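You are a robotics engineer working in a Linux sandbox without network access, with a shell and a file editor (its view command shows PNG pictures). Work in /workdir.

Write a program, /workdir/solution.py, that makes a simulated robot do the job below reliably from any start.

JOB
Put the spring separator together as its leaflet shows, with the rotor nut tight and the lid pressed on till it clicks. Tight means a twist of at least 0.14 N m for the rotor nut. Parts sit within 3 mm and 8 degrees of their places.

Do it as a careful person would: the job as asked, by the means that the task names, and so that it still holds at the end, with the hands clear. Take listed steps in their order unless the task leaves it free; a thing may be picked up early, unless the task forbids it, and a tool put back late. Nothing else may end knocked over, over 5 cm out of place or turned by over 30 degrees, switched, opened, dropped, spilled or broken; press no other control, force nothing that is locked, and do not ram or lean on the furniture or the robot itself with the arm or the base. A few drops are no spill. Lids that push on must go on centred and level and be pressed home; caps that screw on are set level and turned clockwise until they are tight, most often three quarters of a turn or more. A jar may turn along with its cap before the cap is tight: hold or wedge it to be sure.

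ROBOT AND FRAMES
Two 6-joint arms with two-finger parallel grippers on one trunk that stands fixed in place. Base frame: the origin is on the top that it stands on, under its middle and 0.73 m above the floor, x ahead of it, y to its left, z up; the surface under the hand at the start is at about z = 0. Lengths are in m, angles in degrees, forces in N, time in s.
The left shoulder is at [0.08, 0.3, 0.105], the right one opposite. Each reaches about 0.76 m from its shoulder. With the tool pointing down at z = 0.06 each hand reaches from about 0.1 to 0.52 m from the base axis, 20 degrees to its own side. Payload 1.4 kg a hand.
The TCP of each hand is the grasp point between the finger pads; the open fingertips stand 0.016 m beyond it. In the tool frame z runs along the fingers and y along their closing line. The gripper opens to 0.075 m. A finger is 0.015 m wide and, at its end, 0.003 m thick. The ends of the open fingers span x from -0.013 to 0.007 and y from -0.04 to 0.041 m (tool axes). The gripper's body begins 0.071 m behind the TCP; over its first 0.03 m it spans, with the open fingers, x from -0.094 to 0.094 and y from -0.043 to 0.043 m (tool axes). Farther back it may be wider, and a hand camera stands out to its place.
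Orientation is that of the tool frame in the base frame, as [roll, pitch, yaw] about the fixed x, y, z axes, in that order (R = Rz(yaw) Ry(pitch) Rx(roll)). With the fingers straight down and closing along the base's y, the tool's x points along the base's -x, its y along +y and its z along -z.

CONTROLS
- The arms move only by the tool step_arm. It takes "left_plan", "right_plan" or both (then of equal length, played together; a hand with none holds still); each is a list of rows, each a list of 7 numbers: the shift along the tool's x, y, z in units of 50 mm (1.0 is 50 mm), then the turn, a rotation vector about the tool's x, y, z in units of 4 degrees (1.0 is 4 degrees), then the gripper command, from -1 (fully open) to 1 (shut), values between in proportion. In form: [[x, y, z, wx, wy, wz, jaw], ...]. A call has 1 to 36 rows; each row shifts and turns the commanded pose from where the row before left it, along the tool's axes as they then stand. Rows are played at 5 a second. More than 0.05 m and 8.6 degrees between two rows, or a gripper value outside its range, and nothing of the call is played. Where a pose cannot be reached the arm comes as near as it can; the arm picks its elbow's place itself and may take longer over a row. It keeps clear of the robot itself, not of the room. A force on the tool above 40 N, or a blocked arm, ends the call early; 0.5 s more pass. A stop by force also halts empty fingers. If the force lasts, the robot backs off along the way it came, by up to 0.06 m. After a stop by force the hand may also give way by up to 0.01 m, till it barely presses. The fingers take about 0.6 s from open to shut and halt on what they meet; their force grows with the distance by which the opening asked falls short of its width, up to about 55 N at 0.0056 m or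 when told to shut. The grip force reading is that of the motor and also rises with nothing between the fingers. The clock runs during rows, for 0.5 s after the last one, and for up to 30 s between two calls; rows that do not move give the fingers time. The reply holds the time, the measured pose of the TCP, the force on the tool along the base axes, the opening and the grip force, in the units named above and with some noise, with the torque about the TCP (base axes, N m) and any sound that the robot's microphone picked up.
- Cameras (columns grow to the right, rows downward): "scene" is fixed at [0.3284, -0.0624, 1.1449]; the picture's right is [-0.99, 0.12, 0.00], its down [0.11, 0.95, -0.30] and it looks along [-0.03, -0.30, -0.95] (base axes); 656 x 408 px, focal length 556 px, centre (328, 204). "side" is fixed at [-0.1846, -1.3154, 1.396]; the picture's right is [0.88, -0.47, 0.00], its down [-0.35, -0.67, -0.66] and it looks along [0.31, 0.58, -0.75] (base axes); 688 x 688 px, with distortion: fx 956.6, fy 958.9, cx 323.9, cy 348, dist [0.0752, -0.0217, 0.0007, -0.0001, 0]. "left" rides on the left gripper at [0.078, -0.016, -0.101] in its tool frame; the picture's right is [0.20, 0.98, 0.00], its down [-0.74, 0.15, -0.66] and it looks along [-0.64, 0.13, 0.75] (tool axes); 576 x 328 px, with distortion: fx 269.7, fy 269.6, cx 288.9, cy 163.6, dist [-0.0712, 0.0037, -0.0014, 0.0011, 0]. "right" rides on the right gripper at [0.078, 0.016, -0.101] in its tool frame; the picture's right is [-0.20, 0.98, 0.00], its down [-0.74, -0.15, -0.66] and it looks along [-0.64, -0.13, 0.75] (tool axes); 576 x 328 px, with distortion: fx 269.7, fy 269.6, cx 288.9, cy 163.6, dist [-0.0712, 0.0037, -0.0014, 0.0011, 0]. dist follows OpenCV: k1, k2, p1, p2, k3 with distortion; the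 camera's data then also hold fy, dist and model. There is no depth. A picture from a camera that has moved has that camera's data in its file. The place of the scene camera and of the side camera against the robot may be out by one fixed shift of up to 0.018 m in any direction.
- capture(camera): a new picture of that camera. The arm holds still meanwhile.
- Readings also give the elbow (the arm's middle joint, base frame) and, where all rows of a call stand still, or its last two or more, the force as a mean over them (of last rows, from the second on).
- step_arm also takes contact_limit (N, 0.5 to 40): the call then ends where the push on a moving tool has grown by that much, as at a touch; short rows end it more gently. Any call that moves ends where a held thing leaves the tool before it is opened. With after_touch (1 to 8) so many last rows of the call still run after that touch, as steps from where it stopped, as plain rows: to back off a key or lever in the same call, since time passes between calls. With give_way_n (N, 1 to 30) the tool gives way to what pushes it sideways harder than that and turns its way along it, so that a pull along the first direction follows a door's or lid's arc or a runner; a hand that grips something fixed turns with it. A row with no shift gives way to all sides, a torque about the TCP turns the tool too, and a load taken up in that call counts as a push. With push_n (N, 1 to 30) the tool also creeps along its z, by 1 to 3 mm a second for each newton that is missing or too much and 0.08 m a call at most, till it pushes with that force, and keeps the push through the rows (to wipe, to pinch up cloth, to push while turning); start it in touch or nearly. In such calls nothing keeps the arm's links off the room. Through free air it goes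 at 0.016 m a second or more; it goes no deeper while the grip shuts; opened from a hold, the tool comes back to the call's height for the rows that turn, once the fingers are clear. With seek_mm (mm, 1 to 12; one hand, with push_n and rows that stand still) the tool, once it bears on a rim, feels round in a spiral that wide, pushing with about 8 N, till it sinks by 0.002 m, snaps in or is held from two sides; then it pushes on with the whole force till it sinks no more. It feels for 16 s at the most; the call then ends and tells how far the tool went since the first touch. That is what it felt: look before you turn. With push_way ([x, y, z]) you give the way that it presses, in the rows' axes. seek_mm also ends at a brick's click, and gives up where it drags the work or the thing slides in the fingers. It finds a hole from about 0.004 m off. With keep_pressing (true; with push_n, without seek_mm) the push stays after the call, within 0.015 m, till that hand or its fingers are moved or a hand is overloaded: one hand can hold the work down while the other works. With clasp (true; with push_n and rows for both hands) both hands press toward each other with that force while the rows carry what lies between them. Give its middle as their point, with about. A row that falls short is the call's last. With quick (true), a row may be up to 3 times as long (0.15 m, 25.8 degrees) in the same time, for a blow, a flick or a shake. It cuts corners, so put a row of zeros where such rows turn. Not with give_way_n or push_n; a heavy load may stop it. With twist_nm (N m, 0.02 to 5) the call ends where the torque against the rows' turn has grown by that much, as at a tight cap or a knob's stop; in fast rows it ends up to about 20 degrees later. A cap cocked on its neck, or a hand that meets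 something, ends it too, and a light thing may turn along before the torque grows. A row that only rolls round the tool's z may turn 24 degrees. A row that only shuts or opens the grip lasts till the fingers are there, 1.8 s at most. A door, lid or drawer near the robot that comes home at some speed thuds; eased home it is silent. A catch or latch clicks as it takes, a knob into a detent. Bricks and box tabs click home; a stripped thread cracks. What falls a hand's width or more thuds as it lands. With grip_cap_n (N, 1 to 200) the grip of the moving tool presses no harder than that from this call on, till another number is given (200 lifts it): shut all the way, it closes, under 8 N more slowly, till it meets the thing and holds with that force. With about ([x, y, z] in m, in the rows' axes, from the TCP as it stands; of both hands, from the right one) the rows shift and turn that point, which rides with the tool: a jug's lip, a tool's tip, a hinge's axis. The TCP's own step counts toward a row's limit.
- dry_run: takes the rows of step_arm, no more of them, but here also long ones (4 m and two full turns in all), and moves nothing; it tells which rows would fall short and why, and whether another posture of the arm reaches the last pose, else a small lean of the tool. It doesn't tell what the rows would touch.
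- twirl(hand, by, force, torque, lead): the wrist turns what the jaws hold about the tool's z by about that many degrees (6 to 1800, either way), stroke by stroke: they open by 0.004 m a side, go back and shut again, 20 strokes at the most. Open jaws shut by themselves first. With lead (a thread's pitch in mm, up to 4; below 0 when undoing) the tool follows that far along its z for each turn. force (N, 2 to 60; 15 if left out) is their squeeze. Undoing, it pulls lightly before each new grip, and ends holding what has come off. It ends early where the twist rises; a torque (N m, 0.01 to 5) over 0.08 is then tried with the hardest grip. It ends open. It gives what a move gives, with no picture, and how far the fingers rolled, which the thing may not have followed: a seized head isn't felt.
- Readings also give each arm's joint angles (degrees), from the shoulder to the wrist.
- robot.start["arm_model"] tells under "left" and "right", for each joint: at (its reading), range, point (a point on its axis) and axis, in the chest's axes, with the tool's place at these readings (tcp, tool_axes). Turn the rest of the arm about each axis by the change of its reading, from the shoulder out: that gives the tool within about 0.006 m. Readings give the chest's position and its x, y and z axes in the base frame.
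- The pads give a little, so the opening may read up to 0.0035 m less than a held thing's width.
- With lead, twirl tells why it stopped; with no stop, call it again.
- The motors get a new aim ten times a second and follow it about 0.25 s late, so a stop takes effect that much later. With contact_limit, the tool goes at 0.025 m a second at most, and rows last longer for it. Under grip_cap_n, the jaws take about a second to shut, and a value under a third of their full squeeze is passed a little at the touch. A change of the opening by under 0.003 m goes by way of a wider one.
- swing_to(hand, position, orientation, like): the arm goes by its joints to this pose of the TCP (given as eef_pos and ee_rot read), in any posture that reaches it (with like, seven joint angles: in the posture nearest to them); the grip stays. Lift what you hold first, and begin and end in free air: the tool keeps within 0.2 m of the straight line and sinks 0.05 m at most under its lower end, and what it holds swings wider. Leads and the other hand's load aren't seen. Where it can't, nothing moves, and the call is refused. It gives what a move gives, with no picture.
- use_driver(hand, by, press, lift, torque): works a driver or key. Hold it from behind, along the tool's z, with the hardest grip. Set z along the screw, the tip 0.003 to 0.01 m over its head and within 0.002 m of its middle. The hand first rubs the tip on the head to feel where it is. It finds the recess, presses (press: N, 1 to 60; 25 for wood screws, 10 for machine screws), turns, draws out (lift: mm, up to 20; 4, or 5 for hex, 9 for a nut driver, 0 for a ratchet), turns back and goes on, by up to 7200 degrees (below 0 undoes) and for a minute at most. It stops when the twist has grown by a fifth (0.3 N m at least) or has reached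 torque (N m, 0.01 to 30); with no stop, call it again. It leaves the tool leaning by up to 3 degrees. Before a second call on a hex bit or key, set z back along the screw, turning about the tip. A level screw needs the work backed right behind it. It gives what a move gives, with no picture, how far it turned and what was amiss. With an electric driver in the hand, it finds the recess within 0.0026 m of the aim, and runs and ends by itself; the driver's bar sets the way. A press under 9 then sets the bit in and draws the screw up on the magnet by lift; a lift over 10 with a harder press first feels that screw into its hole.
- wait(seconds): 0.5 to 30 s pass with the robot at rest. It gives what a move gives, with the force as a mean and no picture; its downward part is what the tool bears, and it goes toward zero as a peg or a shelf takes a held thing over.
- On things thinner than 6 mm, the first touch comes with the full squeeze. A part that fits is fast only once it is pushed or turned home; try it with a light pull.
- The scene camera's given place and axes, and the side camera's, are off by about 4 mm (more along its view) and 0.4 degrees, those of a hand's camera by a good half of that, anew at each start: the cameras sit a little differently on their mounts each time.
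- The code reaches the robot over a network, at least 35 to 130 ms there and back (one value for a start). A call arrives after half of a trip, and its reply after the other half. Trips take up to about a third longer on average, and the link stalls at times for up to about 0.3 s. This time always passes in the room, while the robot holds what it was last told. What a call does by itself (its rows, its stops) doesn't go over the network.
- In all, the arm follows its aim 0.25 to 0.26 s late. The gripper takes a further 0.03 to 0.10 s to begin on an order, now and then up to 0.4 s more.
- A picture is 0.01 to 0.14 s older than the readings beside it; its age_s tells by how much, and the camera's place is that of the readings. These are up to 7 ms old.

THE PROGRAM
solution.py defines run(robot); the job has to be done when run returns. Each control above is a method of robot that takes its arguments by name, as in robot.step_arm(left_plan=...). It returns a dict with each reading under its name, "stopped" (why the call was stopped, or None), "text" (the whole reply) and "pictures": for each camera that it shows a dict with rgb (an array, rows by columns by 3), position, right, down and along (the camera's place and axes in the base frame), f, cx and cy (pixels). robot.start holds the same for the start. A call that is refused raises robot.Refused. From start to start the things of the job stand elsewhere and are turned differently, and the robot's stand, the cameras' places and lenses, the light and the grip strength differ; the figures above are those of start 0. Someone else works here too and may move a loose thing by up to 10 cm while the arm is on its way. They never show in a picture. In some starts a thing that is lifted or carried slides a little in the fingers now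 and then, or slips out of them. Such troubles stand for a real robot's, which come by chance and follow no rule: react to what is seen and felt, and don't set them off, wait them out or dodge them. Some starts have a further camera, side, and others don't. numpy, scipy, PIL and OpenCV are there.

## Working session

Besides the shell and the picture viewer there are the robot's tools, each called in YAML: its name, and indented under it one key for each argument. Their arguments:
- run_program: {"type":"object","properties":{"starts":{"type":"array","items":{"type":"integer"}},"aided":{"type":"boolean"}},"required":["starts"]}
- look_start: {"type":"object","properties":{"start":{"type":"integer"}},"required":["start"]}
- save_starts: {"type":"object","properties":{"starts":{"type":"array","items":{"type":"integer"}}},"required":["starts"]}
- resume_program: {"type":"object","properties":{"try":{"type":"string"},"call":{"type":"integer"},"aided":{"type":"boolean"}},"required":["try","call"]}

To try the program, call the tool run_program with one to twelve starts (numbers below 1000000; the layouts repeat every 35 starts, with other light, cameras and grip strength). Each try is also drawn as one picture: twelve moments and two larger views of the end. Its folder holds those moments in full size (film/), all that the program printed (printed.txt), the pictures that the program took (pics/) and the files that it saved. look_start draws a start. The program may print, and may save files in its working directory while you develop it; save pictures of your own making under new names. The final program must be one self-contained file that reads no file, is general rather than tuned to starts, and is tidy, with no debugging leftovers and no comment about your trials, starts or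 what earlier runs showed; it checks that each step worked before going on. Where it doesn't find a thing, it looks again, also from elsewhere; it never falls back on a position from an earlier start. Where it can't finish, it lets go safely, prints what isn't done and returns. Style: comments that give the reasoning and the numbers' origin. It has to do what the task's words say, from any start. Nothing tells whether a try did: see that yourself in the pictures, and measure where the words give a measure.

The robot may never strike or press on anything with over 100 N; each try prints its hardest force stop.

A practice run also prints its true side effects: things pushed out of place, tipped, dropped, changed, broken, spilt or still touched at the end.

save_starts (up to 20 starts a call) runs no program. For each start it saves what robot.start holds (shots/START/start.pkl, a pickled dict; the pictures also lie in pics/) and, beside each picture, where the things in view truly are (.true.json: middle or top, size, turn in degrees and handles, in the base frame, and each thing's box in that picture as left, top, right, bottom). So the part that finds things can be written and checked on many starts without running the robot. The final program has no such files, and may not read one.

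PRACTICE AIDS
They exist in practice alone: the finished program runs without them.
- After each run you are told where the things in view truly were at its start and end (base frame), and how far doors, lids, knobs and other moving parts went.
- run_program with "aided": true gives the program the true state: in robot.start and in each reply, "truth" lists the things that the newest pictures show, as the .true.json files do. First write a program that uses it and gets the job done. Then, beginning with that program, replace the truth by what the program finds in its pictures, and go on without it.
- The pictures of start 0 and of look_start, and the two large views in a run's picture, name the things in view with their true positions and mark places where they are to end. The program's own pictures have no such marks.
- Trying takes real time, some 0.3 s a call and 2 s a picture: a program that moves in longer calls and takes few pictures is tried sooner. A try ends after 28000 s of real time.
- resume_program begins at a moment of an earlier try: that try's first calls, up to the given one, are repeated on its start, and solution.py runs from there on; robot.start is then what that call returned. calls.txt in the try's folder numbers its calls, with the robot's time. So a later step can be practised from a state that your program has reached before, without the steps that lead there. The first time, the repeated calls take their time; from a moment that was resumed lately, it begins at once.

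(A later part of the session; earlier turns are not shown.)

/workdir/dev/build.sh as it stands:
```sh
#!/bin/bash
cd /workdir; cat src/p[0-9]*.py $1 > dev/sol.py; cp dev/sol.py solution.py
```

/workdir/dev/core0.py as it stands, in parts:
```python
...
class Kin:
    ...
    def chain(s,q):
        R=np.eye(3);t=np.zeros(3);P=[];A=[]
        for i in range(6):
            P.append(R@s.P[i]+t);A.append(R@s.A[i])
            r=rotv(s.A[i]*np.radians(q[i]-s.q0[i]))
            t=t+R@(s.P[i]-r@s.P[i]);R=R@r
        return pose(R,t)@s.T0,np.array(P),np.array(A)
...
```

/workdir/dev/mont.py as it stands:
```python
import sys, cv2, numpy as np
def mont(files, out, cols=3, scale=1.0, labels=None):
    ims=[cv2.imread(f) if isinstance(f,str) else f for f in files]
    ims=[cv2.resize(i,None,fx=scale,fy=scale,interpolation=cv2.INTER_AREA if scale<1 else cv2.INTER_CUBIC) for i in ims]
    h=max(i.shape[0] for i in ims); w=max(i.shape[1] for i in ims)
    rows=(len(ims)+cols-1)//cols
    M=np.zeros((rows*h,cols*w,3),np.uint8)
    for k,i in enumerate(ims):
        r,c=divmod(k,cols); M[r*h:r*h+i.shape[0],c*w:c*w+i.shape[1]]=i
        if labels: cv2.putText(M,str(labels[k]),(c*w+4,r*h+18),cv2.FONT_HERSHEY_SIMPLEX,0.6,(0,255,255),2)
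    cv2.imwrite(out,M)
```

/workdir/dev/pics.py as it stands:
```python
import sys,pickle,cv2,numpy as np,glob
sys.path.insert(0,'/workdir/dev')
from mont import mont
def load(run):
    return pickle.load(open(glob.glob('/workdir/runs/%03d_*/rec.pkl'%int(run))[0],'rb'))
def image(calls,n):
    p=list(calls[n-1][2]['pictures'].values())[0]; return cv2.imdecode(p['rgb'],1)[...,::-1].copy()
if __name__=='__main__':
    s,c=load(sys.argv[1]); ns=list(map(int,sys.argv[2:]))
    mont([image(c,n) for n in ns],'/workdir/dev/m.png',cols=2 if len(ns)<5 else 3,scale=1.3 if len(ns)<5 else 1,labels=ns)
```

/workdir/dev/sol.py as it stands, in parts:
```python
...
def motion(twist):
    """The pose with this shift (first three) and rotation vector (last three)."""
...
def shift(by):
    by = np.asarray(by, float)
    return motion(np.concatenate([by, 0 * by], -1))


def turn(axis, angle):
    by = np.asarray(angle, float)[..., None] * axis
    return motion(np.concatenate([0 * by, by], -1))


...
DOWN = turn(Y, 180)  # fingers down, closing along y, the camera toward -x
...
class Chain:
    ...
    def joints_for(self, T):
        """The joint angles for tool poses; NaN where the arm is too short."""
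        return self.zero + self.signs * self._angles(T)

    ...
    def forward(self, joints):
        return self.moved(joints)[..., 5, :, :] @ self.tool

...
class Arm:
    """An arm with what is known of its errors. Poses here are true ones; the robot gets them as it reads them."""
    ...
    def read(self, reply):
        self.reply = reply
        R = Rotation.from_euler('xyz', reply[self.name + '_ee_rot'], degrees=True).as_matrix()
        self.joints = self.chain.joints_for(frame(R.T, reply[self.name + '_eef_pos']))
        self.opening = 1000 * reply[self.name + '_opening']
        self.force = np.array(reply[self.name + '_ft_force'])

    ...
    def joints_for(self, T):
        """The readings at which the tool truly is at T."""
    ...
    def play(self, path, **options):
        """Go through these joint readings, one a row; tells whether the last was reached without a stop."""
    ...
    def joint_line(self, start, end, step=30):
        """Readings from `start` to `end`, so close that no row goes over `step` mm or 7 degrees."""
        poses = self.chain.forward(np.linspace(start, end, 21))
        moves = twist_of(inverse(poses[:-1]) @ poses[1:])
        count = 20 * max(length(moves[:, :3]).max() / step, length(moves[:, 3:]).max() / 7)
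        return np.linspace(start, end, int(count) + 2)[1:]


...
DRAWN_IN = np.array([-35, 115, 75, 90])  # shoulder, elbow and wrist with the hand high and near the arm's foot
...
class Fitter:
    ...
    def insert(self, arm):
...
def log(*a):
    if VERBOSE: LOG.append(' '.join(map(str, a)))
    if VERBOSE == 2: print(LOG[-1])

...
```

```bash
cd /workdir && cut -c1-220 runs/010_start12/log.txt | grep -v '^\[' | sed -n 1,200p
```

```text
look scene 
search scene leaflet [0.68 0.67 0.39 0.38 0.29 0.27 0.23 0.23 0.2  0.18 0.11] [479. -84.  -0.]
search scene leaflet [0.38 0.19] [485. 512.   0.]
search scene base [0.51 0.1 ] [295. -50.   0.]
search scene drum [0.69 0.17] [405.  84.   0.]
search scene lid [0.76 0.23] [145. -12.  -0.]
search scene catch cup [0.56] [381. -80.   0.]
search scene rotor [0.61 0.28] [255. 100.   0.]
search scene hopper [0.66] [  39. -156.    0.]
search scene gate rest [0.53] [ 180. -120.   -0.]
search scene chute gate [0.34 0.25 0.2 ] [350. 317.   6.]
search scene rotor nut [0.72 0.28 0.19] [256.  19.   0.]
look side base 0.50  rest 0.51 h cup 0.59 rotor 0.56 r nut 0.45 drum 0.40 lid 0.70
search side chute gate [0.6  0.21 0.21 0.19] [ 134. -113.    6.]
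way left 6.2 (4, np.float64(0.0), np.int64(0))
way right 7.9 (4, np.float64(0.0), np.int64(0))
way right 11.6 (4, np.float64(0.0), np.float64(0.0))
look right base 0.45  rest 0.47 h cup 0.76 drum 0.60  gate 0.51 lid 0.43 opper 0.58
way right 6.2 (4, np.float64(0.0), np.float64(0.0))
    track rotor nut share 0.35 merit 0.26 chi 3.3
look right base 0.56  rest 0.46 h cup 0.74  gate 0.55 lid 0.48
way right 1.4 (4, np.float64(0.0), np.float64(8.0))
look right base 0.57 h cup 0.71 rotor 0.59 r nut 0.49 drum 0.46
way right 3.7 (4, np.float64(0.0), np.float64(0.0))
look right base 0.56 h cup 0.55 rotor 0.71 r nut 0.67 drum 0.44
way right 0.8 (4, np.float64(0.0), np.float64(0.0))
look right base 0.54  rest 0.57 h cup 0.74 r nut 0.37  gate 0.48 lid 0.71
way right 0.4 (4, np.float64(8.0), np.float64(8.0))
    track base share 0.69 merit 0.49 chi 55.0
look right  rest 0.53 h cup 0.64  gate 0.53
way right 0.4 (4, np.float64(0.0), np.float64(8.0))
look right base 0.52  rest 0.56 h cup 0.56
ERRAND right catch cup seat w 55 gap 71 t 42.1
way right 0.3 (4, np.float64(0.0), np.float64(8.0))
look right base 0.52  rest 0.55 h cup 0.70
at part [-0.04  0.62 -0.41 -0.16 -0.01 -0.15]
shut 52.8 60.2 [ 0.09  0.23 -0.51 -0.07  0.08  0.05]
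look right base 0.49 h cup 0.64
shifted [ 0.17  0.09 -0.03  0.12 -0.23 -0.  ]
grip [-0.04  0.59  0.58 -0.19 -0.1  -0.05]
look right base 0.53  rest 0.55
  load catch cup merit 0.74 share 0.69 moved [-0.78  0.28 -0.29  0.06  0.18 -0.11] chi 219.2 open 52.8
way right -2.3 (4, np.float64(32.0), np.float64(32.0))
look right base 0.55
  load catch cup merit 0.75 share 0.69 moved [-0.61  0.32 -0.5   0.34  0.35 -0.12] chi 215.9 open 52.8
   guide 18.5 [ 1.09  0.62 19.45 -0.03  0.01  0.04] lag [ 0.96  1.73  0.12 -0.04 -0.15  0.03] F [-0.8 -0.3  1. ]  
look right base 0.51
  load catch cup merit 0.75 share 0.69 moved [-0.55  0.35 -0.54  0.34  0.35 -0.14] chi 202.3 open 52.8
   guide 11.5 [-0.84 -1.12 12.34 -0.07  0.1   0.06] lag [-0.22  0.45  0.97 -0.1  -0.05  0.08] F [1.6 0.6 1.1]  
   guide 9.5 [ 0.42 -0.73  9.74  0.03 -0.07  0.06] lag [ 0.45  0.07  1.21 -0.05 -0.15  0.12] F [-0.4  0.5  1.2]  
   guide 8.5 [ 0.45 -0.72  9.05 -0.02  0.02  0.06] lag [ 0.77 -0.42  1.76 -0.07 -0.11  0.17] F [-0.8  0.7 -0.4]  
   guide 8.0 [-0.31 -0.47  7.15 -0.02  0.02  0.06] lag [ 0.31 -0.66  0.91 -0.09 -0.1   0.21] F [-0.6 -0.6  0.1]  
   guide 8.0 [-0.35 -0.14  7.44 -0.12 -0.04 -0.13] lag [ 0.06 -0.64  0.35 -0.2  -0.14  0.06] F [ 1.9 -0.1 -0.1]  
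   guide 6.5 [-0.33  0.08  5.04 -0.07 -0.13 -0.14] lag [-0.18 -0.5   1.6  -0.23 -0.26 -0.04] F [ 1.   0.4 -0.3]  
   guide 6.5 [-0.19  0.2   1.57  0.01  0.15 -0.14] lag [-0.28 -0.31  1.53 -0.2  -0.07 -0.14] F [-0.4  0.2 -0.1]  
   guide 2.0 [-0.48 -0.19  1.69 -0.04  0.23 -0.14] lag [-0.7  -0.55  1.22 -0.24  0.12 -0.23] F [-1.  -0.1 -0.9]  
   guide 0.0 [ 1.21 -0.24  0.28  0.17 -0.1   0.16] lag [ 0.64 -0.72  2.59 -0.06 -0.05 -0.03] F [1.9 1.3 1. ]  
   guide 0.0 [ 0.89  0.21  0.06  0.22 -0.19  0.26] lag [ 1.16 -0.42  4.79  0.1  -0.21  0.18] F [2.2 0.5 3.9]  
   guide 0.0 [ 0.03  1.04 -0.05  0.16 -0.11  0.06] lag [ 0.92  0.58  4.89  0.19 -0.26  0.16] F [-0.7 -0.6  3.1]  
look right base 0.51
  load catch cup merit 0.72 share 0.58 moved [-0.3   0.42 -0.83  0.33  0.64 -0.17] chi 189.0 open 52.8
look right base 0.49 h cup 0.75
released catch cup [ 0.11  0.29  0.91  0.46  0.31 -0.  ]
ERRAND right rotor seat w 20 gap 36 t 76.6
way right 0.8 (4, np.float64(8.0), np.float64(18.0))
    track base share 0.22 merit 0.34 chi 23.8
look right rotor 0.62 r nut 0.45 drum 0.47
at part [-0.1   0.56  0.15 -0.13 -0.1   0.11]
shut 18.700000000000003 59.7 [ 0.37  0.39  0.42 -0.16  0.01  0.01]
    track base share 0.16 merit 0.24 chi 24.5
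    track rotor nut share 1.00 merit 0.33 chi 9.2
look right rotor 0.62 drum 0.52
shifted [-0.59  0.27  0.01  0.11  0.02 -0.47]
grip [-0.07  0.35 -0.48  0.19 -0.07  0.45]
    track base share 0.19 merit 0.31 chi 22.9
look right drum 0.51
  load rotor merit 0.62 share 0.65 moved [ 0.4   0.87 -0.29 -0.07  0.18 -0.02] chi 302.1 open 18.7
way right 0.8 (4, np.float64(8.0), np.float64(8.0))
look right base 0.57 h cup 0.71 drum 0.42
  load rotor merit 0.61 share 0.65 moved [ 0.31  0.83 -0.07 -0.38  0.21 -0.23] chi 291.2 open 18.7
   guide 41.0 [-0.42  0.12 40.32  0.    0.02 -0.05] lag [-1.88 -0.26  0.2  -0.2  -0.06  0.  ] F [ 0.   0.1 -0.4]  
   guide 39.0 [-0.12  0.5  39.01  0.    0.02 -0.05] lag [-1.87  0.19  0.21 -0.2  -0.05 -0.03] F [-0.1  1.1  1.1]  
   guide 38.0 [ 0.43 -1.07 36.84 -0.06  0.09 -0.05] lag [-1.41 -1.03 -0.94 -0.27  0.03 -0.07] F [-2.8 -2.2 -1.2]  
   guide 37.5 [ 0.47 -0.9  37.24 -0.13  0.02 -0.08] lag [-1.07 -1.62 -1.2  -0.38  0.03 -0.13] F [-1.7 -3.  -2.5]  
   guide 37.5 [-0.13  0.18 38.02  0.    0.02  0.05] lag [-1.34 -1.17 -0.69 -0.34  0.04 -0.06] F [-1.2 -2.  -1.1]  
   guide 36.0 [ 0.59  0.61 33.81  0.07 -0.05  0.05] lag [-0.7  -0.62 -0.21 -0.27 -0.02 -0.02] F [0.3 0.4 0.3]  
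   guide 36.0 [ 0.37  0.63 28.1   0.    0.02  0.05] lag [-0.5  -0.17 -0.71 -0.29  0.01  0.01] F [0.6 0.1 0.4]  
   guide 27.0 [-0.16 -0.64 25.12 -0.21  0.09  0.02] lag [-0.77 -1.   -2.59 -0.5   0.1   0.02] F [1.8 1.  2. ]  
   guide 25.0 [ 0.14 -0.57 25.21 -0.07  0.09 -0.05] lag [-0.58 -1.39 -2.38 -0.51  0.16 -0.04] F [ 2.5  1.6 -0.1]  
   guide 24.0 [-0.06 -0.37 25.21 -0.07  0.09  0.05] lag [-0.68 -1.59 -1.17 -0.56  0.22  0.02] F [0.1 0.8 0.1]  
   guide 22.0 [-0.18  0.51 20.89 -0.07 -0.05  0.02] lag [-0.84 -0.97 -0.32 -0.61  0.14  0.03] F [1.3 1.8 1.3]  
   guide 22.0 [ 0.77 -0.2  14.61  0.    0.02 -0.05] lag [-0.01 -1.33 -1.28 -0.59  0.17 -0.02] F [2.5 3.8 0.8]  
   guide 2.0 [-0.54 -0.67  1.31 -0.07  0.09  0.05] lag [-0.78 -1.94 -1.97 -0.66  0.25  0.04] F [1.7 2.3 0.7]  
   guide 0.0 [ 0.26 -0.22 -0.69  0.14 -0.12 -0.05] lag [-0.36 -1.96  1.99 -0.5   0.1  -0.02] F [0.4 0.5 1.9]  
   guide 0.0 [ 0.41 -0.36 -0.8   0.28 -0.26 -0.04] lag [-0.02 -2.26  4.9  -0.26 -0.13 -0.05] F [1.2 2.3 4.7]  
   guide 0.0 [-0.08  0.03 -0.81  0.28 -0.26  0.06] lag [-0.22 -2.12  4.99 -0.07 -0.32  0.02] F [1.4 1.  3.6]  
look right base 0.54 h cup 0.81 drum 0.37
  load rotor merit 0.63 share 0.63 moved [ 0.3   0.85 -0.3  -0.1  -0.25 -0.28] chi 227.8 open 18.7
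look right base 0.54 h cup 0.81 rotor 0.59 drum 0.49
released rotor [-0.19  0.43 -0.33  0.19 -0.46  0.44]
way right 3.0 (4, np.float64(8.0), np.int64(0))
look scene base 0.54  rest 0.52 h cup 0.54 rotor 0.64 drum 0.76  gate 0.61 lid 0.76 opper 0.69
search scene rotor nut [0.57 0.23 0.23] [252.  27.   0.]
look side base 0.52  rest 0.53 h cup 0.62 rotor 0.56 r nut 0.53 drum 0.43  gate 0.59 lid 0.63
ERRAND right rotor nut seat w 23.6 gap 39.6 t 116.7
way right 2.8 (4, np.float64(0.0), np.float64(0.0))
look right base 0.39  rest 0.44 h cup 0.74 rotor 0.53 r nut 0.48 drum 0.42
ERRAND right rotor nut seat w 23.6 gap 39.6 t 124.0
way right -0.4 (4, np.float64(0.0), np.float64(32.0))
look right base 0.39 rotor 0.69 r nut 0.65 drum 0.61 lid 0.60
at part [-0.13 -0.05  0.45  0.03 -0.02 -0.02]
shut 24.0 59.9 [-0.46  5.37  0.71 -1.04  0.08  0.27]
look right rotor 0.54 drum 0.50 lid 0.59
shifted [-0. -0.  0. -0.  0.  0.]
grip [ 0.71 -5.36 -0.75  1.05 -0.07 -0.28]
look right base 0.40 rotor 0.67 drum 0.56 lid 0.60
  load rotor nut merit 0.11 share 0.50 moved [-1.25  0.7  -0.43  0.07 -0.29 -0.27] chi 40.9 open 24.0
way right -3.4 (4, np.float64(18.0), np.float64(0.0))
look right base 0.57  rest 0.47 h cup 0.39 rotor 0.62 drum 0.64  gate 0.51 opper 0.58
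  load rotor nut merit 0.13 share 0.60 moved [-7.04  1.38  0.16  1.04 -2.14 -0.75] chi 1065.3 open 24.0
   guide 15.0 [ 1.16  1.21 11.49  0.15 -0.08 -0.12] lag [ 1.89  1.23 -3.93  0.35  0.01  0.15] F [1.6 1.5 0. ]  
   guide 13.0 [ 0.37  0.62 14.26  0.13  0.02 -0.22] lag [ 1.91  1.48 -2.66  0.43  0.05 -0.03] F [-1.5 -1.6 -2.1]  
   guide 12.0 [-0.37  0.04 13.99 -0.04  0.28 -0.12] lag [ 1.44  1.32 -0.67  0.35  0.32 -0.09] F [2.  0.9 1. ]  
   guide 11.5 [ 0.1   0.25 11.49  0.18 -0.18 -0.21] lag [ 1.65  1.55 -0.68  0.55  0.06 -0.27] F [-0.9 -0.4 -0.4]  
   guide 11.5 [-0.29  0.25 11.86  0.13 -0.    0.28] lag [ 1.34  1.72 -0.31  0.62  0.12  0.08] F [-1.6 -1.7 -0.9]  
   guide 8.0 [-1.25 -0.23 10.38 -0.51  0.04 -0.03] lag [ 0.18  1.41  2.51  0.07  0.16 -0.04] F [1.6 1.9 1.9]  
   guide 8.0 [-1.06 -0.44 10.36 -0.66  0.62  0.06] lag [-0.5   1.04  4.98 -0.43  0.76  0.03] F [3.7 4.1 6.3]  
   guide 8.0 [-0.56 -1.22  9.87 -0.21  0.13 -0.13] lag [-0.74 -0.06  4.51 -0.44  0.71 -0.11] F [-4.2 -5.6 -2. ]  
   guide 8.0 [-0.88 -0.98 10.17 -0.3   0.11 -0.23] lag [-1.44 -0.68  5.3  -0.68  0.77 -0.3 ] F [1.1 0.5 2.9]  
able -240 228 at [-0.88 -0.98 10.17 -0.3   0.11 -0.23]
Traceback (most recent call last):
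  File "solution.py", line 1652, in run
    try: main(robot)
         ~~~~^^^^^^^
  File "solution.py", line 1619, in main
    fitter.fit(part)
    ~~~~~~~~~~^^^^^^
  File "solution.py", line 1607, in fit
    self.insert(arm)
    ~~~~~~~~~~~^^^^^
  File "solution.py", line 1578, in insert
    self.screw(arm, seat, hold.gap)
    ~~~~~~~~~~^^^^^^^^^^^^^^^^^^^^^
  File "solution.py", line 1551, in screw
    arm.play(arm.joints_for(seat @ shift(z * Z) @ turn(Z, yaw - np.array([6, 12, 18])) @ inverse(arm.grip)))
    ~~~~~~~~^^^^^^^^^^^^^^^^^^^^^^^^^^^^^^^^^^^^^^^^^^^^^^^^^^^^^^^^^^^^^^^^^^^^^^^^^^^^^^^^^^^^^^^^^^^^^^^^
  File "solution.py", line 781, in play
    raise Setback('the %s arm does not reach that far' % self.name)
<run_path>.Setback: the right arm does not reach that far
```

```bash
cd /workdir && cat runs/010_start12/printed.txt | cut -c1-600 | tail -30; cat runs/010_start12/calls.txt | sed -n 85,120p | cut -c1-160; ls runs/010_start12 runs/010_start12/film
```

```text
ine 1607, in fit
    self.insert(arm)
    ~~~~~~~~~~~^^^^^
  File "solution.py", line 1578, in insert
    self.screw(arm, seat, hold.gap)
    ~~~~~~~~~~^^^^^^^^^^^^^^^^^^^^^
  File "solution.py", line 1551, in screw
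    arm.play(arm.joints_for(seat @ shift(z * Z) @ turn(Z, yaw - np.array([6, 12, 18])) @ inverse(arm.grip)))
    ~~~~~~~~^^^^^^^^^^^^^^^^^^^^^^^^^^^^^^^^^^^^^^^^^^^^^^^^^^^^^^^^^^^^^^^^^^^^^^^^^^^^^^^^^^^^^^^^^^^^^^^^
  File "solution.py", line 781, in play
    raise Setback('the %s arm does not reach that far' % self.name)
<run_path>.Setback: the right arm does not reach that far

calls 119 real 236 cpu 25
85 112.7 s capture
86 116.7 s step_arm
87 116.8 s capture
88 117.3 s capture
89 124.0 s step_arm
90 124.0 s capture
91 132.5 s step_arm
92 132.6 s capture
93 134.0 s step_arm
94 134.7 s step_arm
95 135.5 s step_arm
96 136.3 s step_arm
97 137.1 s step_arm
98 137.8 s step_arm
99 138.6 s step_arm
100 139.5 s step_arm
101 140.8 s step_arm
102 141.5 s step_arm
103 142.3 s step_arm
104 143.1 s step_arm
105 144.4 s step_arm
106 144.5 s capture
107 146.5 s step_arm
108 146.6 s capture
109 154.6 s step_arm
110 154.7 s capture
111 156.2 s step_arm
112 157.0 s step_arm
113 157.8 s step_arm
114 158.6 s step_arm
115 159.3 s step_arm
116 160.1 s step_arm
117 160.9 s step_arm
118 161.7 s step_arm
119 162.4 s step_arm
runs/010_start12:
calls.txt
film
film.png
log.txt
pics
printed.txt
rec.pkl
solution.py

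runs/010_start12/film:
00_0s.png
01_18s.png
02_36s.png
03_48s.png
04_63s.png
05_74s.png
06_89s.png
07_100s.png
08_113s.png
09_124s.png
10_141s.png
11_162s.png
```

```bash
cd /workdir && cat > dev/calls.py <<'E'
import sys; sys.path.insert(0,'/workdir/dev')
from pics import *
np.set_printoptions(linewidth=220,suppress=True,precision=2)
s,c=load(sys.argv[1]); a,b=int(sys.argv[2]),int(sys.argv[3]); side=sys.argv[4] if len(sys.argv)>4 else 'right'
for n in range(a,min(b,len(c))+1):
    name,k,r=c[n-1]
    if isinstance(r,str): print(n,name,'REFUSED',r); continue
    if name=='capture': print(n,'capture',k['camera']); continue
    rows=k.get(side+'_plan',[])
    known=('t','stopped','text','pictures','truth','taken')
    print(n,name,len(rows),{x:y for x,y in k.items() if 'plan' not in x},'t',r['t'],1000*np.array(r[side+'_eef_pos']),r[side+'_ee_rot'],'F',r[side+'_ft_force'],'M',r[side+'_ft_torque'],'op',r[side+'_opening'],r[side+'_gripper_force'],r['stopped'] or '',{x:y for x,y in r.items() if x not in known and not x.startswith(('left','right','chest'))} or '')
E
python3 dev/calls.py 10 91 107
```

```text
91 step_arm 22 {} t 132.5 [252.6  37.9  56.8] [-179.4, 2.8, -75.1] F [2.1, 2.5, 0.1] M [-0.01, 0.0, 0.02] op 0.0398 0.0  
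92 capture right
93 step_arm 2 {} t 134.0 [254.8  39.3  44.6] [-179.5, 2.7, -75.1] F [-1.2, -1.9, 0.7] M [-0.03, -0.02, -0.05] op 0.0398 0.1  
94 step_arm 1 {} t 134.7 [255.1  39.4  39.3] [-179.4, 2.7, -75.1] F [-0.4, 0.8, 1.4] M [0.0, 0.02, -0.01] op 0.0398 0.0  
95 step_arm 1 {} t 135.5 [256.7  39.7  33.8] [-179.8, 2.2, -75.1] F [-1.8, -3.3, -1.2] M [0.04, 0.01, 0.0] op 0.0398 0.1  
96 step_arm 1 {} t 136.3 [257.1  42.   37.3] [-179.6, 2.5, -75.1] F [-1.6, -2.6, -0.5] M [0.03, -0.02, 0.0] op 0.0398 0.1  
97 step_arm 1 {} t 137.1 [258.3  41.7  37. ] [-179.6, 2.5, -75.1] F [-1.1, -1.2, 0.3] M [0.02, 0.02, -0.01] op 0.0398 0.0  
98 step_arm 1 {} t 137.8 [256.7  39.8  34.6] [179.9, 2.0, -74.9] F [-3.5, -9.3, -1.8] M [0.04, 0.02, 0.08] op 0.0398 0.1  
99 step_arm 1 {} t 138.6 [258.9  40.1  34. ] [-180.0, 2.3, -75.0] F [-1.6, -2.1, -0.2] M [-0.01, 0.01, 0.0] op 0.0398 0.1  
100 step_arm 1 {} t 139.5 [258.8  40.9  36. ] [-179.7, 2.3, -75.1] F [4.6, 8.0, 0.0] M [-0.07, -0.05, -0.02] op 0.0398 0.1  
101 step_arm 3 {} t 140.8 [258.1  40.5  23.5] [-179.4, 2.5, -75.1] F [4.2, 6.7, 0.9] M [-0.04, 0.01, -0.01] op 0.0398 0.1  
102 step_arm 1 {} t 141.5 [257.1  40.6  21.2] [-180.0, 2.1, -75.0] F [-2.0, -4.0, -0.2] M [-0.01, -0.03, -0.03] op 0.0398 0.1  
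103 step_arm 1 {} t 142.3 [257.7  41.6  20.2] [-179.7, 2.4, -75.0] F [-0.3, 2.0, 0.5] M [0.0, -0.05, 0.0] op 0.0398 0.0  
104 step_arm 1 {} t 143.1 [257.3  41.2  21.8] [-179.7, 2.4, -75.0] F [1.0, 2.1, 0.4] M [-0.02, -0.07, -0.02] op 0.0398 0.1  
105 step_arm 3 {} t 144.4 [251.9  40.1  21.5] [179.2, 2.3, -75.3] F [-1.3, 0.5, -1.1] M [-0.03, 0.08, -0.02] op 0.024 59.9  
106 capture right
107 step_arm 6 {} t 146.5 [254.1  41.4  48.2] [179.4, 2.4, -75.0] F [-1.3, -1.2, -3.2] M [0.09, 0.04, -0.01] op 0.024 59.5  
```

```bash
cd /workdir && python3 dev/pics.py 10 90 92 106 108
```

```text
(no output)
```

View /workdir/dev/m.png

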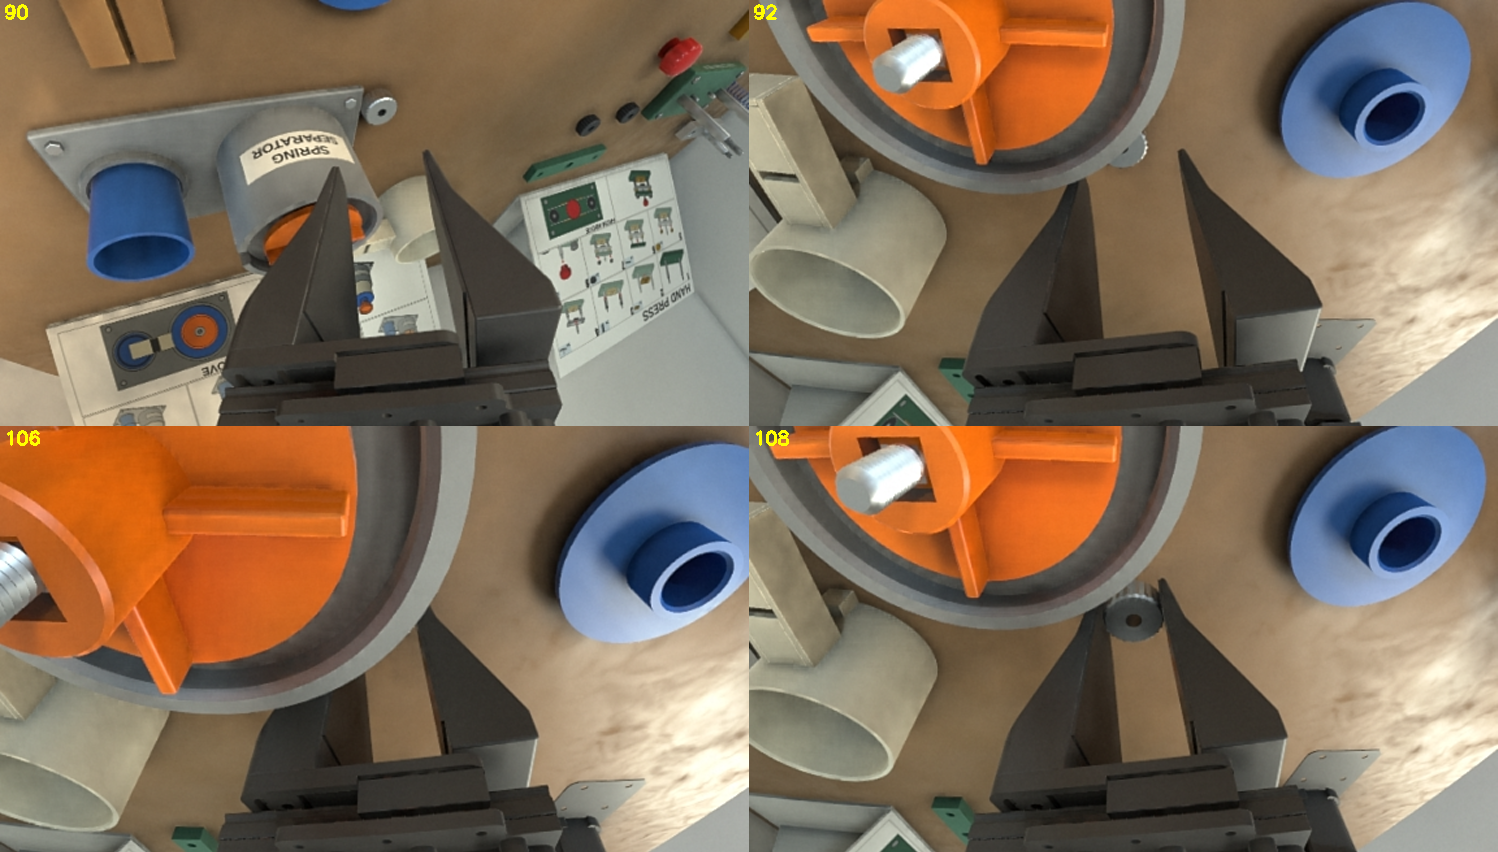

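```bash
cd /workdir && export OMP_NUM_THREADS=1 OPENBLAS_NUM_THREADS=1 && cat > dev/lag.py <<'E'
import sys; sys.path.insert(0,'/workdir/dev')
from pics import *
from sol import *
np.set_printoptions(linewidth=220,suppress=True,precision=2)
s,c=load(sys.argv[1]); a,b=int(sys.argv[2]),int(sys.argv[3]); side=sys.argv[4] if len(sys.argv)>4 else 'right'
class R: start=s
arm=Arm(R,side); aim=arm.aim
for n,(name,k,r) in enumerate(c,1):
    if name!='step_arm' or side+'_plan' not in k or isinstance(r,str): continue
    q0=arm.chain.joints_for(aim); j0=arm.joints
    for row in k[side+'_plan']: aim=aim@motion(np.array(row[:6])*[50,50,50,4,4,4])
    arm.read(r)
    q=arm.chain.joints_for(aim)
    if a<=n<=b: print(n,len(k[side+'_plan']),'dcmd',q-q0,'dq',arm.joints-j0,'lag',arm.joints-q,'xyz lag',(arm.chain.forward(arm.joints)-aim)[:3,3])
    if r['stopped']: aim=arm.chain.forward(arm.joints)
E
python3 dev/lag.py 10 86 119
```

```text
86 16 dcmd [-48.63 -45.6   24.61  12.95   0.48  -3.66] dq [-48.18 -46.04  24.82  12.69   0.55  -3.35] lag [ 0.49 -0.3   0.64 -0.44  0.12  0.26] xyz lag [-0.12  1.2  -2.06]
89 16 dcmd [ 57.53  24.19   4.78 -35.8   -2.23  38.92] dq [ 57.03  24.35   4.22 -35.36  -2.14  38.64] lag [-0.01 -0.13  0.07  0.01  0.21 -0.02] xyz lag [ 0.4  -0.62  0.12]
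91 22 dcmd [  6.21  44.58 -43.32  28.6    0.87 -80.01] dq [  6.47  43.07 -41.48  27.78   0.64 -79.77] lag [ 0.25 -1.64  1.92 -0.81 -0.01  0.23] xyz lag [-3.54 -2.98  2.67]
93 2 dcmd [-0.16  0.44  2.01 -2.44  0.   -0.28] dq [-0.19  1.07  1.13 -2.05 -0.02 -0.2 ] lag [ 0.22 -1.02  1.04 -0.43 -0.03  0.31] xyz lag [-2.59 -1.25  2.31]
94 1 dcmd [ 0.01  0.27  0.96 -1.23 -0.    0.01] dq [-0.    0.2   0.91 -1.17  0.08  0.  ] lag [ 0.21 -1.09  0.99 -0.38  0.04  0.3 ] xyz lag [-2.26 -1.3   3.02]
95 1 dcmd [-0.16  0.87 -0.81  0.31 -0.03 -0.23] dq [-0.17  1.1  -0.42 -0.04  0.02 -0.18] lag [ 0.2  -0.86  1.38 -0.72  0.1   0.35] xyz lag [-2.45 -2.02 -0.04]
96 1 dcmd [-0.03 -0.01 -0.47  0.33 -0.05 -0.09] dq [ 0.07  0.01 -0.87  0.5  -0.04  0.08] lag [ 0.3  -0.84  0.97 -0.56  0.11  0.51] xyz lag [-2.58 -0.53  1.48]
97 1 dcmd [-0.09 -0.02  0.24 -0.07 -0.01 -0.15] dq [-0.16  0.08 -0.05 -0.02 -0.01 -0.16] lag [ 0.23 -0.74  0.68 -0.51  0.12  0.5 ] xyz lag [-1.58  0.22  2.  ]
98 1 dcmd [ 0.04 -0.09  0.29 -0.05 -0.01 -0.02] dq [ 0.08  0.22  0.26  0.22 -0.05 -0.14] lag [ 0.26 -0.43  0.65 -0.23  0.08  0.39] xyz lag [-2.43 -0.87  0.16]
99 1 dcmd [-0.02 -0.26  0.07 -0.23  0.02  0.09] dq [-0.31  0.04  0.04 -0.36 -0.13 -0.2 ] lag [-0.03 -0.13  0.62 -0.36 -0.08  0.1 ] xyz lag [-0.75 -1.29 -1.78]
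100 1 dcmd [ 0.23 -0.29  0.04  0.05  0.13  0.25] dq [ 0.14 -0.11 -0.27  0.18  0.23  0.25] lag [-0.11  0.05  0.3  -0.23  0.03  0.09] xyz lag [ 0.39 -0.97 -1.59]
101 3 dcmd [ 0.06  0.53  2.71 -3.15 -0.04  0.19] dq [ 0.1   0.09  2.73 -3.17  0.1   0.11] lag [-0.07 -0.39  0.32 -0.24  0.17  0.01] xyz lag [ 0.82 -0.54  1.26]
102 1 dcmd [ 0.06  0.31 -0.26  0.19 -0.13 -0.01] dq [ 0.06  0.71 -0.56  0.55 -0.19 -0.06] lag [-0.07  0.01  0.01  0.11  0.11 -0.03] xyz lag [ 0.48 -0.88 -0.04]
103 1 dcmd [ 0.01 -0.26  0.2  -0.25  0.02  0.04] dq [-0.   -0.1   0.35 -0.68  0.03  0.01] lag [-0.08  0.18  0.17 -0.32  0.12 -0.06] xyz lag [ 0.94 -0.23 -1.87]
104 1 dcmd [ 0.01 -0.18 -0.09  0.3  -0.    0.03] dq [ 0.02 -0.21 -0.04  0.24  0.    0.02] lag [-0.07  0.15  0.22 -0.37  0.13 -0.07] xyz lag [ 0.87 -0.19 -1.91]
105 3 dcmd [ 0.  0.  0.  0. -0.  0.] dq [ 0.27  0.04  0.02  0.72 -0.75  0.55] lag [ 0.2   0.18  0.24  0.35 -0.62  0.48] xyz lag [-4.52 -1.29 -2.21]
107 6 dcmd [-0.07 -1.33 -4.8   6.13 -0.   -0.07] dq [-0.14 -0.87 -4.79  5.46  0.08 -0.43] lag [ 0.13  0.65  0.25 -0.32 -0.55  0.12] xyz lag [-2.51  0.73 -5.56]
109 30 dcmd [-21.94 -17.81   5.99  11.26   0.29 143.77] dq [-21.83 -18.62   5.98  11.5    1.15 143.51] lag [ 0.24 -0.16  0.24 -0.08  0.31 -0.14] xyz lag [-1.16 -0.15 -0.42]
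111 2 dcmd [-0.17  0.02  1.53 -1.55 -0.23  0.1 ] dq [-0.28 -0.19  2.6  -2.26 -0.23  0.22] lag [ 0.14 -0.37  1.31 -0.79  0.31 -0.02] xyz lag [-1.57 -1.46 -3.98]
112 1 dcmd [ 0.02  0.18 -0.56  0.28 -0.07 -0.06] dq [ 0.04  0.13 -0.8   0.57  0.03  0.14] lag [ 0.15 -0.42  1.08 -0.5   0.41  0.17] xyz lag [-1.54 -1.72 -2.72]
113 1 dcmd [ 0.    0.06  0.45 -0.55 -0.09 -0.15] dq [ 0.01 -0.1   0.2  -0.42 -0.04 -0.08] lag [ 0.16 -0.58  0.82 -0.37  0.47  0.24] xyz lag [-1.18 -1.53 -0.67]
114 1 dcmd [-0.01  0.13  0.41 -0.35 -0.06 -0.09] dq [ 0.01  0.36  0.09  0.06 -0.01  0.09] lag [ 0.18 -0.35  0.51  0.03  0.52  0.43] xyz lag [-1.26 -1.75 -0.75]
115 1 dcmd [-0.01 -0.11  0.16 -0.22 -0.06 -0.16] dq [-0.02 -0.02 -0.06 -0.11  0.02 -0.52] lag [ 0.17 -0.25  0.29  0.14  0.61  0.07] xyz lag [-0.96 -1.8  -0.39]
116 1 dcmd [ 0.01 -0.13  1.16 -1.07 -0.07  0.21] dq [-0.28 -0.16  0.65 -0.81 -0.54  0.05] lag [-0.13 -0.28 -0.23  0.4   0.14 -0.09] xyz lag [ 0.16 -1.45  2.51]
117 1 dcmd [ 0.21 -0.01  0.51 -0.32  0.31  0.17] dq [ 0.11 -0.59  0.77 -0.76  0.13  0.03] lag [-0.22 -0.86  0.02 -0.03 -0.04 -0.24] xyz lag [ 0.61 -1.14  5.13]
118 1 dcmd [ 0.12  0.42 -0.59  0.77  0.21  0.15] dq [ 0.25  0.6  -0.71  0.76  0.19  0.42] lag [-0.09 -0.68 -0.1  -0.05 -0.07  0.04] xyz lag [ 0.57 -0.01  4.67]
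119 1 dcmd [-0.05 -0.    0.1   0.05  0.09 -0.14] dq [-0.11  0.   -0.05  0.03 -0.1  -0.  ] lag [-0.15 -0.68 -0.25 -0.07 -0.25  0.17] xyz lag [1.12 0.66 5.51]
```

```bash
cd /workdir && cat > dev/exp2.py <<'E'

def main(robot):
    arm = Arm(robot, 'right')
    T = shift([298, -82, 150]) @ turn(Z, 40) @ turn(Y, -12) @ DOWN
    def show(tag):
        q = arm.chain.joints_for(arm.aim)
        log(tag, 't', arm.reply['t'], 'lag', arm.joints - q, 'xyz', (arm.chain.forward(arm.joints) - arm.aim)[:3, 3], 'F', arm.force)
    q = arm.joints_for(T)
    arm.play(arm.joint_line(arm.joints, np.r_[arm.joints[0], DRAWN_IN, arm.joints[5]]))
    arm.play(arm.joint_line(arm.joints, np.r_[q[0], DRAWN_IN, q[5]]))
    arm.play(arm.joint_line(arm.joints, q)); show('arrive')
    for i in range(8):
        arm.play([q]); show('still')
    for i in range(3):
        arm.read(robot.wait(seconds=2)); show('wait')
    rng = np.random.default_rng(0)
    for mode in ('plain', 'hold3', 'slow', 'degauss'):
        for i in range(8):
            away = arm.joints_for(shift(rng.normal(size=3) * 6) @ T)
            arm.play([away, away])
            if mode == 'plain': arm.play([q])
            if mode == 'hold3': arm.play([q] * 6)
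            if mode == 'slow': arm.play(np.linspace(away, q, 11)[1:])
            if mode == 'degauss':
                a = np.array([1, 1, -0.7, -0.7, 0.45, 0.45, -0.25, -0.25, 0.1, 0])[:, None]
                arm.play(q + a * [0.6, 0.6, -0.6, 0.8, 0.8, 0.8])
            show(mode)
    for i in range(12):
        arm.play([arm.joints_for(shift([0, 0, -0.5 * i]) @ T)]); show('down')
E
dev/build.sh dev/exp2.py
```

```text
(no output)
```

run_program:
  starts: [12]
  aided: true

```text
start 12: the program ran to its end; ended at 122 s after 90 calls; force stops 0; side effects: none; picture: runs/011_start12/film.png
truly, at the start (base frame, m): catch cup middle [0.382, -0.061, 0.028], turned -72.0 degrees; orange rotor middle [0.261, 0.117, 0.013], turned -173.0 degrees; separator drum middle [0.409, 0.072, 0.031], turned -93.0 degrees; chute gate middle [0.12, -0.099, 0.006], turned -176.0 degrees; feed hopper middle [0.043, -0.139, 0.023], turned -88.0 degrees; rotor nut middle [0.261, 0.035, 0.007], turned 46.0 degrees; drum lid middle [0.148, 0.006, 0.014], turned -120.0 degrees; thumb nut middle [0.333, 0.333, 0.007], turned 90.0 degrees; press bridge middle [0.413, 0.368, 0.006], turned -86.0 degrees; thumb nut middle [0.323, 0.403, 0.007], turned 90.0 degrees; palm knob middle [0.233, 0.378, 0.015], turned 90.0 degrees; spring separator leaflet middle [0.579, -0.069, 0.133], turned -91.0 degrees; hand press leaflet middle [0.582, 0.538, 0.133], turned -90.0 degrees; gate rest middle [0.188, -0.102, 0.007], turned 0.0 degrees; brass die middle [0.193, 0.523, 0.008], turned -84.0 degrees; return spring middle [0.308, 0.688, 0.025], turned 90.0 degrees
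truly, at the end (base frame, m): catch cup middle [0.382, -0.061, 0.028], turned -72.0 degrees; orange rotor middle [0.261, 0.117, 0.013], turned -173.0 degrees; separator drum middle [0.409, 0.072, 0.031], turned -93.0 degrees; chute gate middle [0.12, -0.099, 0.006], turned -176.0 degrees; feed hopper middle [0.043, -0.139, 0.023], turned -88.0 degrees; rotor nut middle [0.261, 0.035, 0.007], turned 46.0 degrees; drum lid middle [0.148, 0.006, 0.014], turned -120.0 degrees; thumb nut middle [0.333, 0.333, 0.007], turned 90.0 degrees; press bridge middle [0.413, 0.368, 0.006], turned -86.0 degrees; thumb nut middle [0.323, 0.403, 0.007], turned 90.0 degrees; gate rest middle [0.188, -0.102, 0.007], turned 0.0 degrees; palm knob middle [0.233, 0.378, 0.015], turned 90.0 degrees; spring separator leaflet middle [0.579, -0.069, 0.133], turned -91.0 degrees; hand press leaflet middle [0.582, 0.538, 0.133], turned -90.0 degrees; brass die middle [0.193, 0.523, 0.008], turned -84.0 degrees; return spring middle [0.308, 0.688, 0.025], turned 90.0 degrees
calls 90 real 108 cpu 0
```

```bash
cd /workdir && cat runs/011*/log.txt
```

```text
arrive t 5.9 lag [-0.12 -0.59  0.85 -0.36  0.16 -0.22] xyz [-0.7 -2.4 -0.7] F [-5.2 -4.7 -4.5]
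still t 6.7 lag [-0.18 -0.51  0.81 -0.39  0.15 -0.27] xyz [-0.2 -2.4 -0.9] F [-1.  -1.9 -0.6]
still t 7.5 lag [-0.18 -0.51  0.81 -0.39  0.15 -0.27] xyz [-0.2 -2.4 -0.9] F [-1.8 -1.1 -0.6]
still t 8.2 lag [-0.18 -0.51  0.81 -0.39  0.15 -0.27] xyz [-0.2 -2.4 -0.9] F [-0.8 -1.4 -0.5]
still t 9.0 lag [-0.17 -0.49  0.79 -0.39  0.15 -0.26] xyz [-0.2 -2.3 -0.9] F [-1.7 -0.8 -0.9]
still t 9.8 lag [-0.17 -0.49  0.79 -0.39  0.15 -0.26] xyz [-0.2 -2.3 -0.9] F [-1.9 -1.4 -0.4]
still t 10.5 lag [-0.17 -0.49  0.76 -0.37  0.15 -0.26] xyz [-0.2 -2.3 -0.8] F [-0.5 -0.9 -0.9]
still t 11.3 lag [-0.17 -0.49  0.76 -0.37  0.15 -0.26] xyz [-0.2 -2.3 -0.8] F [-1.2 -2.4 -1. ]
still t 12.1 lag [-0.17 -0.49  0.76 -0.37  0.15 -0.26] xyz [-0.2 -2.3 -0.8] F [-1.5 -0.6 -0.3]
wait t 14.6 lag [-0.17 -0.49  0.76 -0.37  0.15 -0.26] xyz [-0.2 -2.3 -0.8] F [-1.6 -1.3 -1.3]
wait t 17.2 lag [-0.15 -0.48  0.74 -0.36  0.15 -0.25] xyz [-0.2 -2.2 -0.8] F [-1.4 -0.6 -0.6]
wait t 19.8 lag [-0.16 -0.55  0.84 -0.48  0.15 -0.26] xyz [-0.1 -2.2 -0.8] F [-0.7 -0.4 -0.4]
plain t 21.5 lag [-0.13 -0.37  0.23  0.04  0.16 -0.22] xyz [-0.1 -1.9  0.9] F [-0.5  0.6  3.2]
plain t 23.2 lag [-0.09 -0.33  0.21  0.03  0.11  0.01] xyz [-0.3 -1.4  0.8] F [-0.7 -0.5 -0.8]
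plain t 25.0 lag [-0.14  0.11 -0.02  0.01  0.09 -0.03] xyz [ 0.8 -0.7 -0.5] F [ 1.5  1.7 -0.3]
plain t 26.9 lag [-0.08 -0.46  0.68 -0.22  0.09 -0.07] xyz [-1.  -1.9 -0.6] F [-5.2 -4.2 -3.9]
plain t 28.6 lag [ 0.33 -0.74  0.6  -0.05  0.2   0.42] xyz [-3.  -0.6  1.2] F [-3.4 -2.3 -2.7]
plain t 30.6 lag [ 0.39 -0.58  0.44 -0.04  0.29  0.38] xyz [-2.5 -0.1  1.1] F [-2.2 -1.8 -2.3]
plain t 32.4 lag [ 0.24  0.12  0.24 -0.15  0.24  0.24] xyz [-0.7  0.5 -1.7] F [2.1 2.8 1.1]
plain t 34.1 lag [-0.08  0.48 -0.12  0.05  0.19  0.03] xyz [ 1.1 -0.3 -2. ] F [2.2 1.5 0.7]
hold3 t 36.8 lag [-0.12  0.33  0.22 -0.25  0.06 -0.12] xyz [ 1.  -0.4 -2.7] F [ 0.6 -0.1 -0.7]
hold3 t 39.6 lag [ 0.09 -0.57  0.51  0.07  0.16  0.28] xyz [-2.1 -1.6  0.7] F [-2.6 -1.  -1.6]
hold3 t 42.4 lag [ 0.16 -0.35  0.37 -0.11  0.16  0.26] xyz [-1.3 -0.3  0.2] F [-2.5 -1.3 -1.1]
hold3 t 45.1 lag [ 0.13  0.22  0.16 -0.08  0.13  0.22] xyz [-0.4  0.3 -1.9] F [0.  2.6 1.2]
hold3 t 47.8 lag [ 0.1  -0.33 -0.04  0.18  0.15  0.19] xyz [-0.8 -0.4  1.9] F [-0.8  0.7  1.1]
hold3 t 50.6 lag [-0.08  0.15  0.18  0.07  0.09  0.03] xyz [-0.2 -1.1 -1.6] F [2.  1.6 1.5]
hold3 t 53.3 lag [ 0.06  0.18  0.26 -0.03  0.12  0.16] xyz [-0.6 -0.4 -2.1] F [1.7 0.2 1.4]
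hold3 t 56.0 lag [ 0.56  0.16  0.67 -0.42  0.2   0.55] xyz [-2.5  1.8 -3.8] F [0.7 1.5 0.2]
slow t 59.7 lag [ 0.09  0.15 -0.    0.16  0.23  0.19] xyz [-0.4 -0.4 -0.8] F [2.5 2.5 1.8]
slow t 63.2 lag [ 0.24 -0.12  0.09  0.14  0.27  0.33] xyz [-1.3 -0.1  0.2] F [-1.2  0.   0.2]
slow t 66.8 lag [ 0.05 -0.27  0.4  -0.03  0.23  0.14] xyz [-1.  -1.3 -0.4] F [-0.7 -0.5 -0.6]
slow t 70.3 lag [-0.21 -0.12 -0.08  0.11  0.16 -0.2 ] xyz [ 1.  -1.5  1. ] F [-1.  -1.5 -0.5]
slow t 73.8 lag [-0.11 -0.31 -0.27  0.28  0.11 -0.01] xyz [ 0.3 -1.   2.8] F [-0.5 -0.2  0.1]
slow t 77.4 lag [ 0.1  -0.17  0.45 -0.27  0.16  0.3 ] xyz [-0.7 -0.2 -1.1] F [-0.1 -0.6 -0.9]
slow t 80.9 lag [ 0.19  0.28 -0.16  0.29  0.14  0.29] xyz [-0.9  0.4 -0.8] F [0.7 1.1 1.7]
slow t 84.5 lag [ 0.01  0.06 -0.32  0.27  0.22  0.11] xyz [ 0.4 -0.3  1.1] F [-2.9 -1.8 -2. ]
degauss t 88.0 lag [-0.09  0.25 -0.09  0.14 -0.13 -0.09] xyz [ 0.1 -0.2 -0.9] F [0.7 0.6 0.4]
degauss t 91.5 lag [ 0.04  0.02  0.18 -0.2  -0.01 -0.06] xyz [-0.   0.3 -0.9] F [-1.3 -0.5 -0.3]
degauss t 95.1 lag [ 0.02 -0.03  0.35 -0.12  0.1   0.02] xyz [-0.5 -0.7 -1.4] F [-2.1 -2.4 -2.5]
degauss t 98.6 lag [ 0.   -0.38  0.61 -0.33  0.03  0.1 ] xyz [-0.9 -0.8 -0.7] F [ 0.2 -0.1 -0.4]
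degauss t 102.2 lag [ 0.16 -0.07  0.01  0.17  0.21  0.06] xyz [-0.8 -0.3  0.3] F [-1.2 -1.5 -1.8]
degauss t 105.7 lag [-0.03 -0.08  0.3  -0.12 -0.01 -0.03] xyz [-0.4 -0.6 -0.9] F [-4.3 -3.9 -3.1]
degauss t 109.2 lag [-0.12  0.1  -0.3   0.21  0.12  0.08] xyz [ 0.9 -0.5  0.8] F [-3.4 -3.3 -2.7]
degauss t 112.8 lag [ 0.09 -0.01 -0.15  0.27  0.12  0.09] xyz [-0.6 -0.2  0.7] F [ 0.6 -1.9  2.5]
down t 113.5 lag [ 0.02 -0.   -0.21  0.31  0.12  0.12] xyz [-0.3 -0.5  0.9] F [-0.1 -0.4  0.7]
down t 114.3 lag [-0.   -0.09 -0.17  0.26  0.12  0.09] xyz [-0.2 -0.6  1.2] F [0.5 1.5 1.3]
down t 115.1 lag [ 0.06 -0.06 -0.25  0.11  0.14  0.15] xyz [0.3 0.3 1.4] F [-0.5 -0.4  1.1]
down t 115.9 lag [-0.07  0.07 -0.31  0.25  0.11  0.03] xyz [ 0.6 -0.4  1. ] F [ 0.7 -0.5  1.1]
down t 116.7 lag [-0.07  0.08 -0.44  0.36  0.11  0.03] xyz [ 0.6 -0.4  1.5] F [0.2 0.4 1.2]
down t 117.4 lag [-0.07  0.09 -0.57  0.48  0.11  0.03] xyz [ 0.6 -0.4  2. ] F [0.7 0.6 0.8]
down t 118.2 lag [ 0.08  0.06 -0.16  0.21  0.13  0.18] xyz [-0.3 -0.   0.4] F [ 0.5 -0.4 -0.1]
down t 119.0 lag [ 0.04  0.05 -0.23  0.28  0.13  0.14] xyz [-0.2 -0.2  0.7] F [0.4 0.6 0.4]
down t 119.7 lag [-0.03  0.04  0.15  0.11  0.1   0.07] xyz [-0.5 -1.  -0.9] F [4.  4.1 2.4]
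down t 120.5 lag [0.06 0.06 0.06 0.19 0.12 0.16] xyz [-0.8 -0.6 -0.6] F [1.2 0.4 1.1]
down t 121.3 lag [ 0.07  0.05 -0.04  0.3   0.12  0.17] xyz [-0.9 -0.6 -0.1] F [0.6 1.2 1.2]
down t 122.0 lag [ 0.11  0.1  -0.2   0.4   0.11  0.11] xyz [-0.9 -0.3  0.3] F [-0.6 -2.  -0.6]
```

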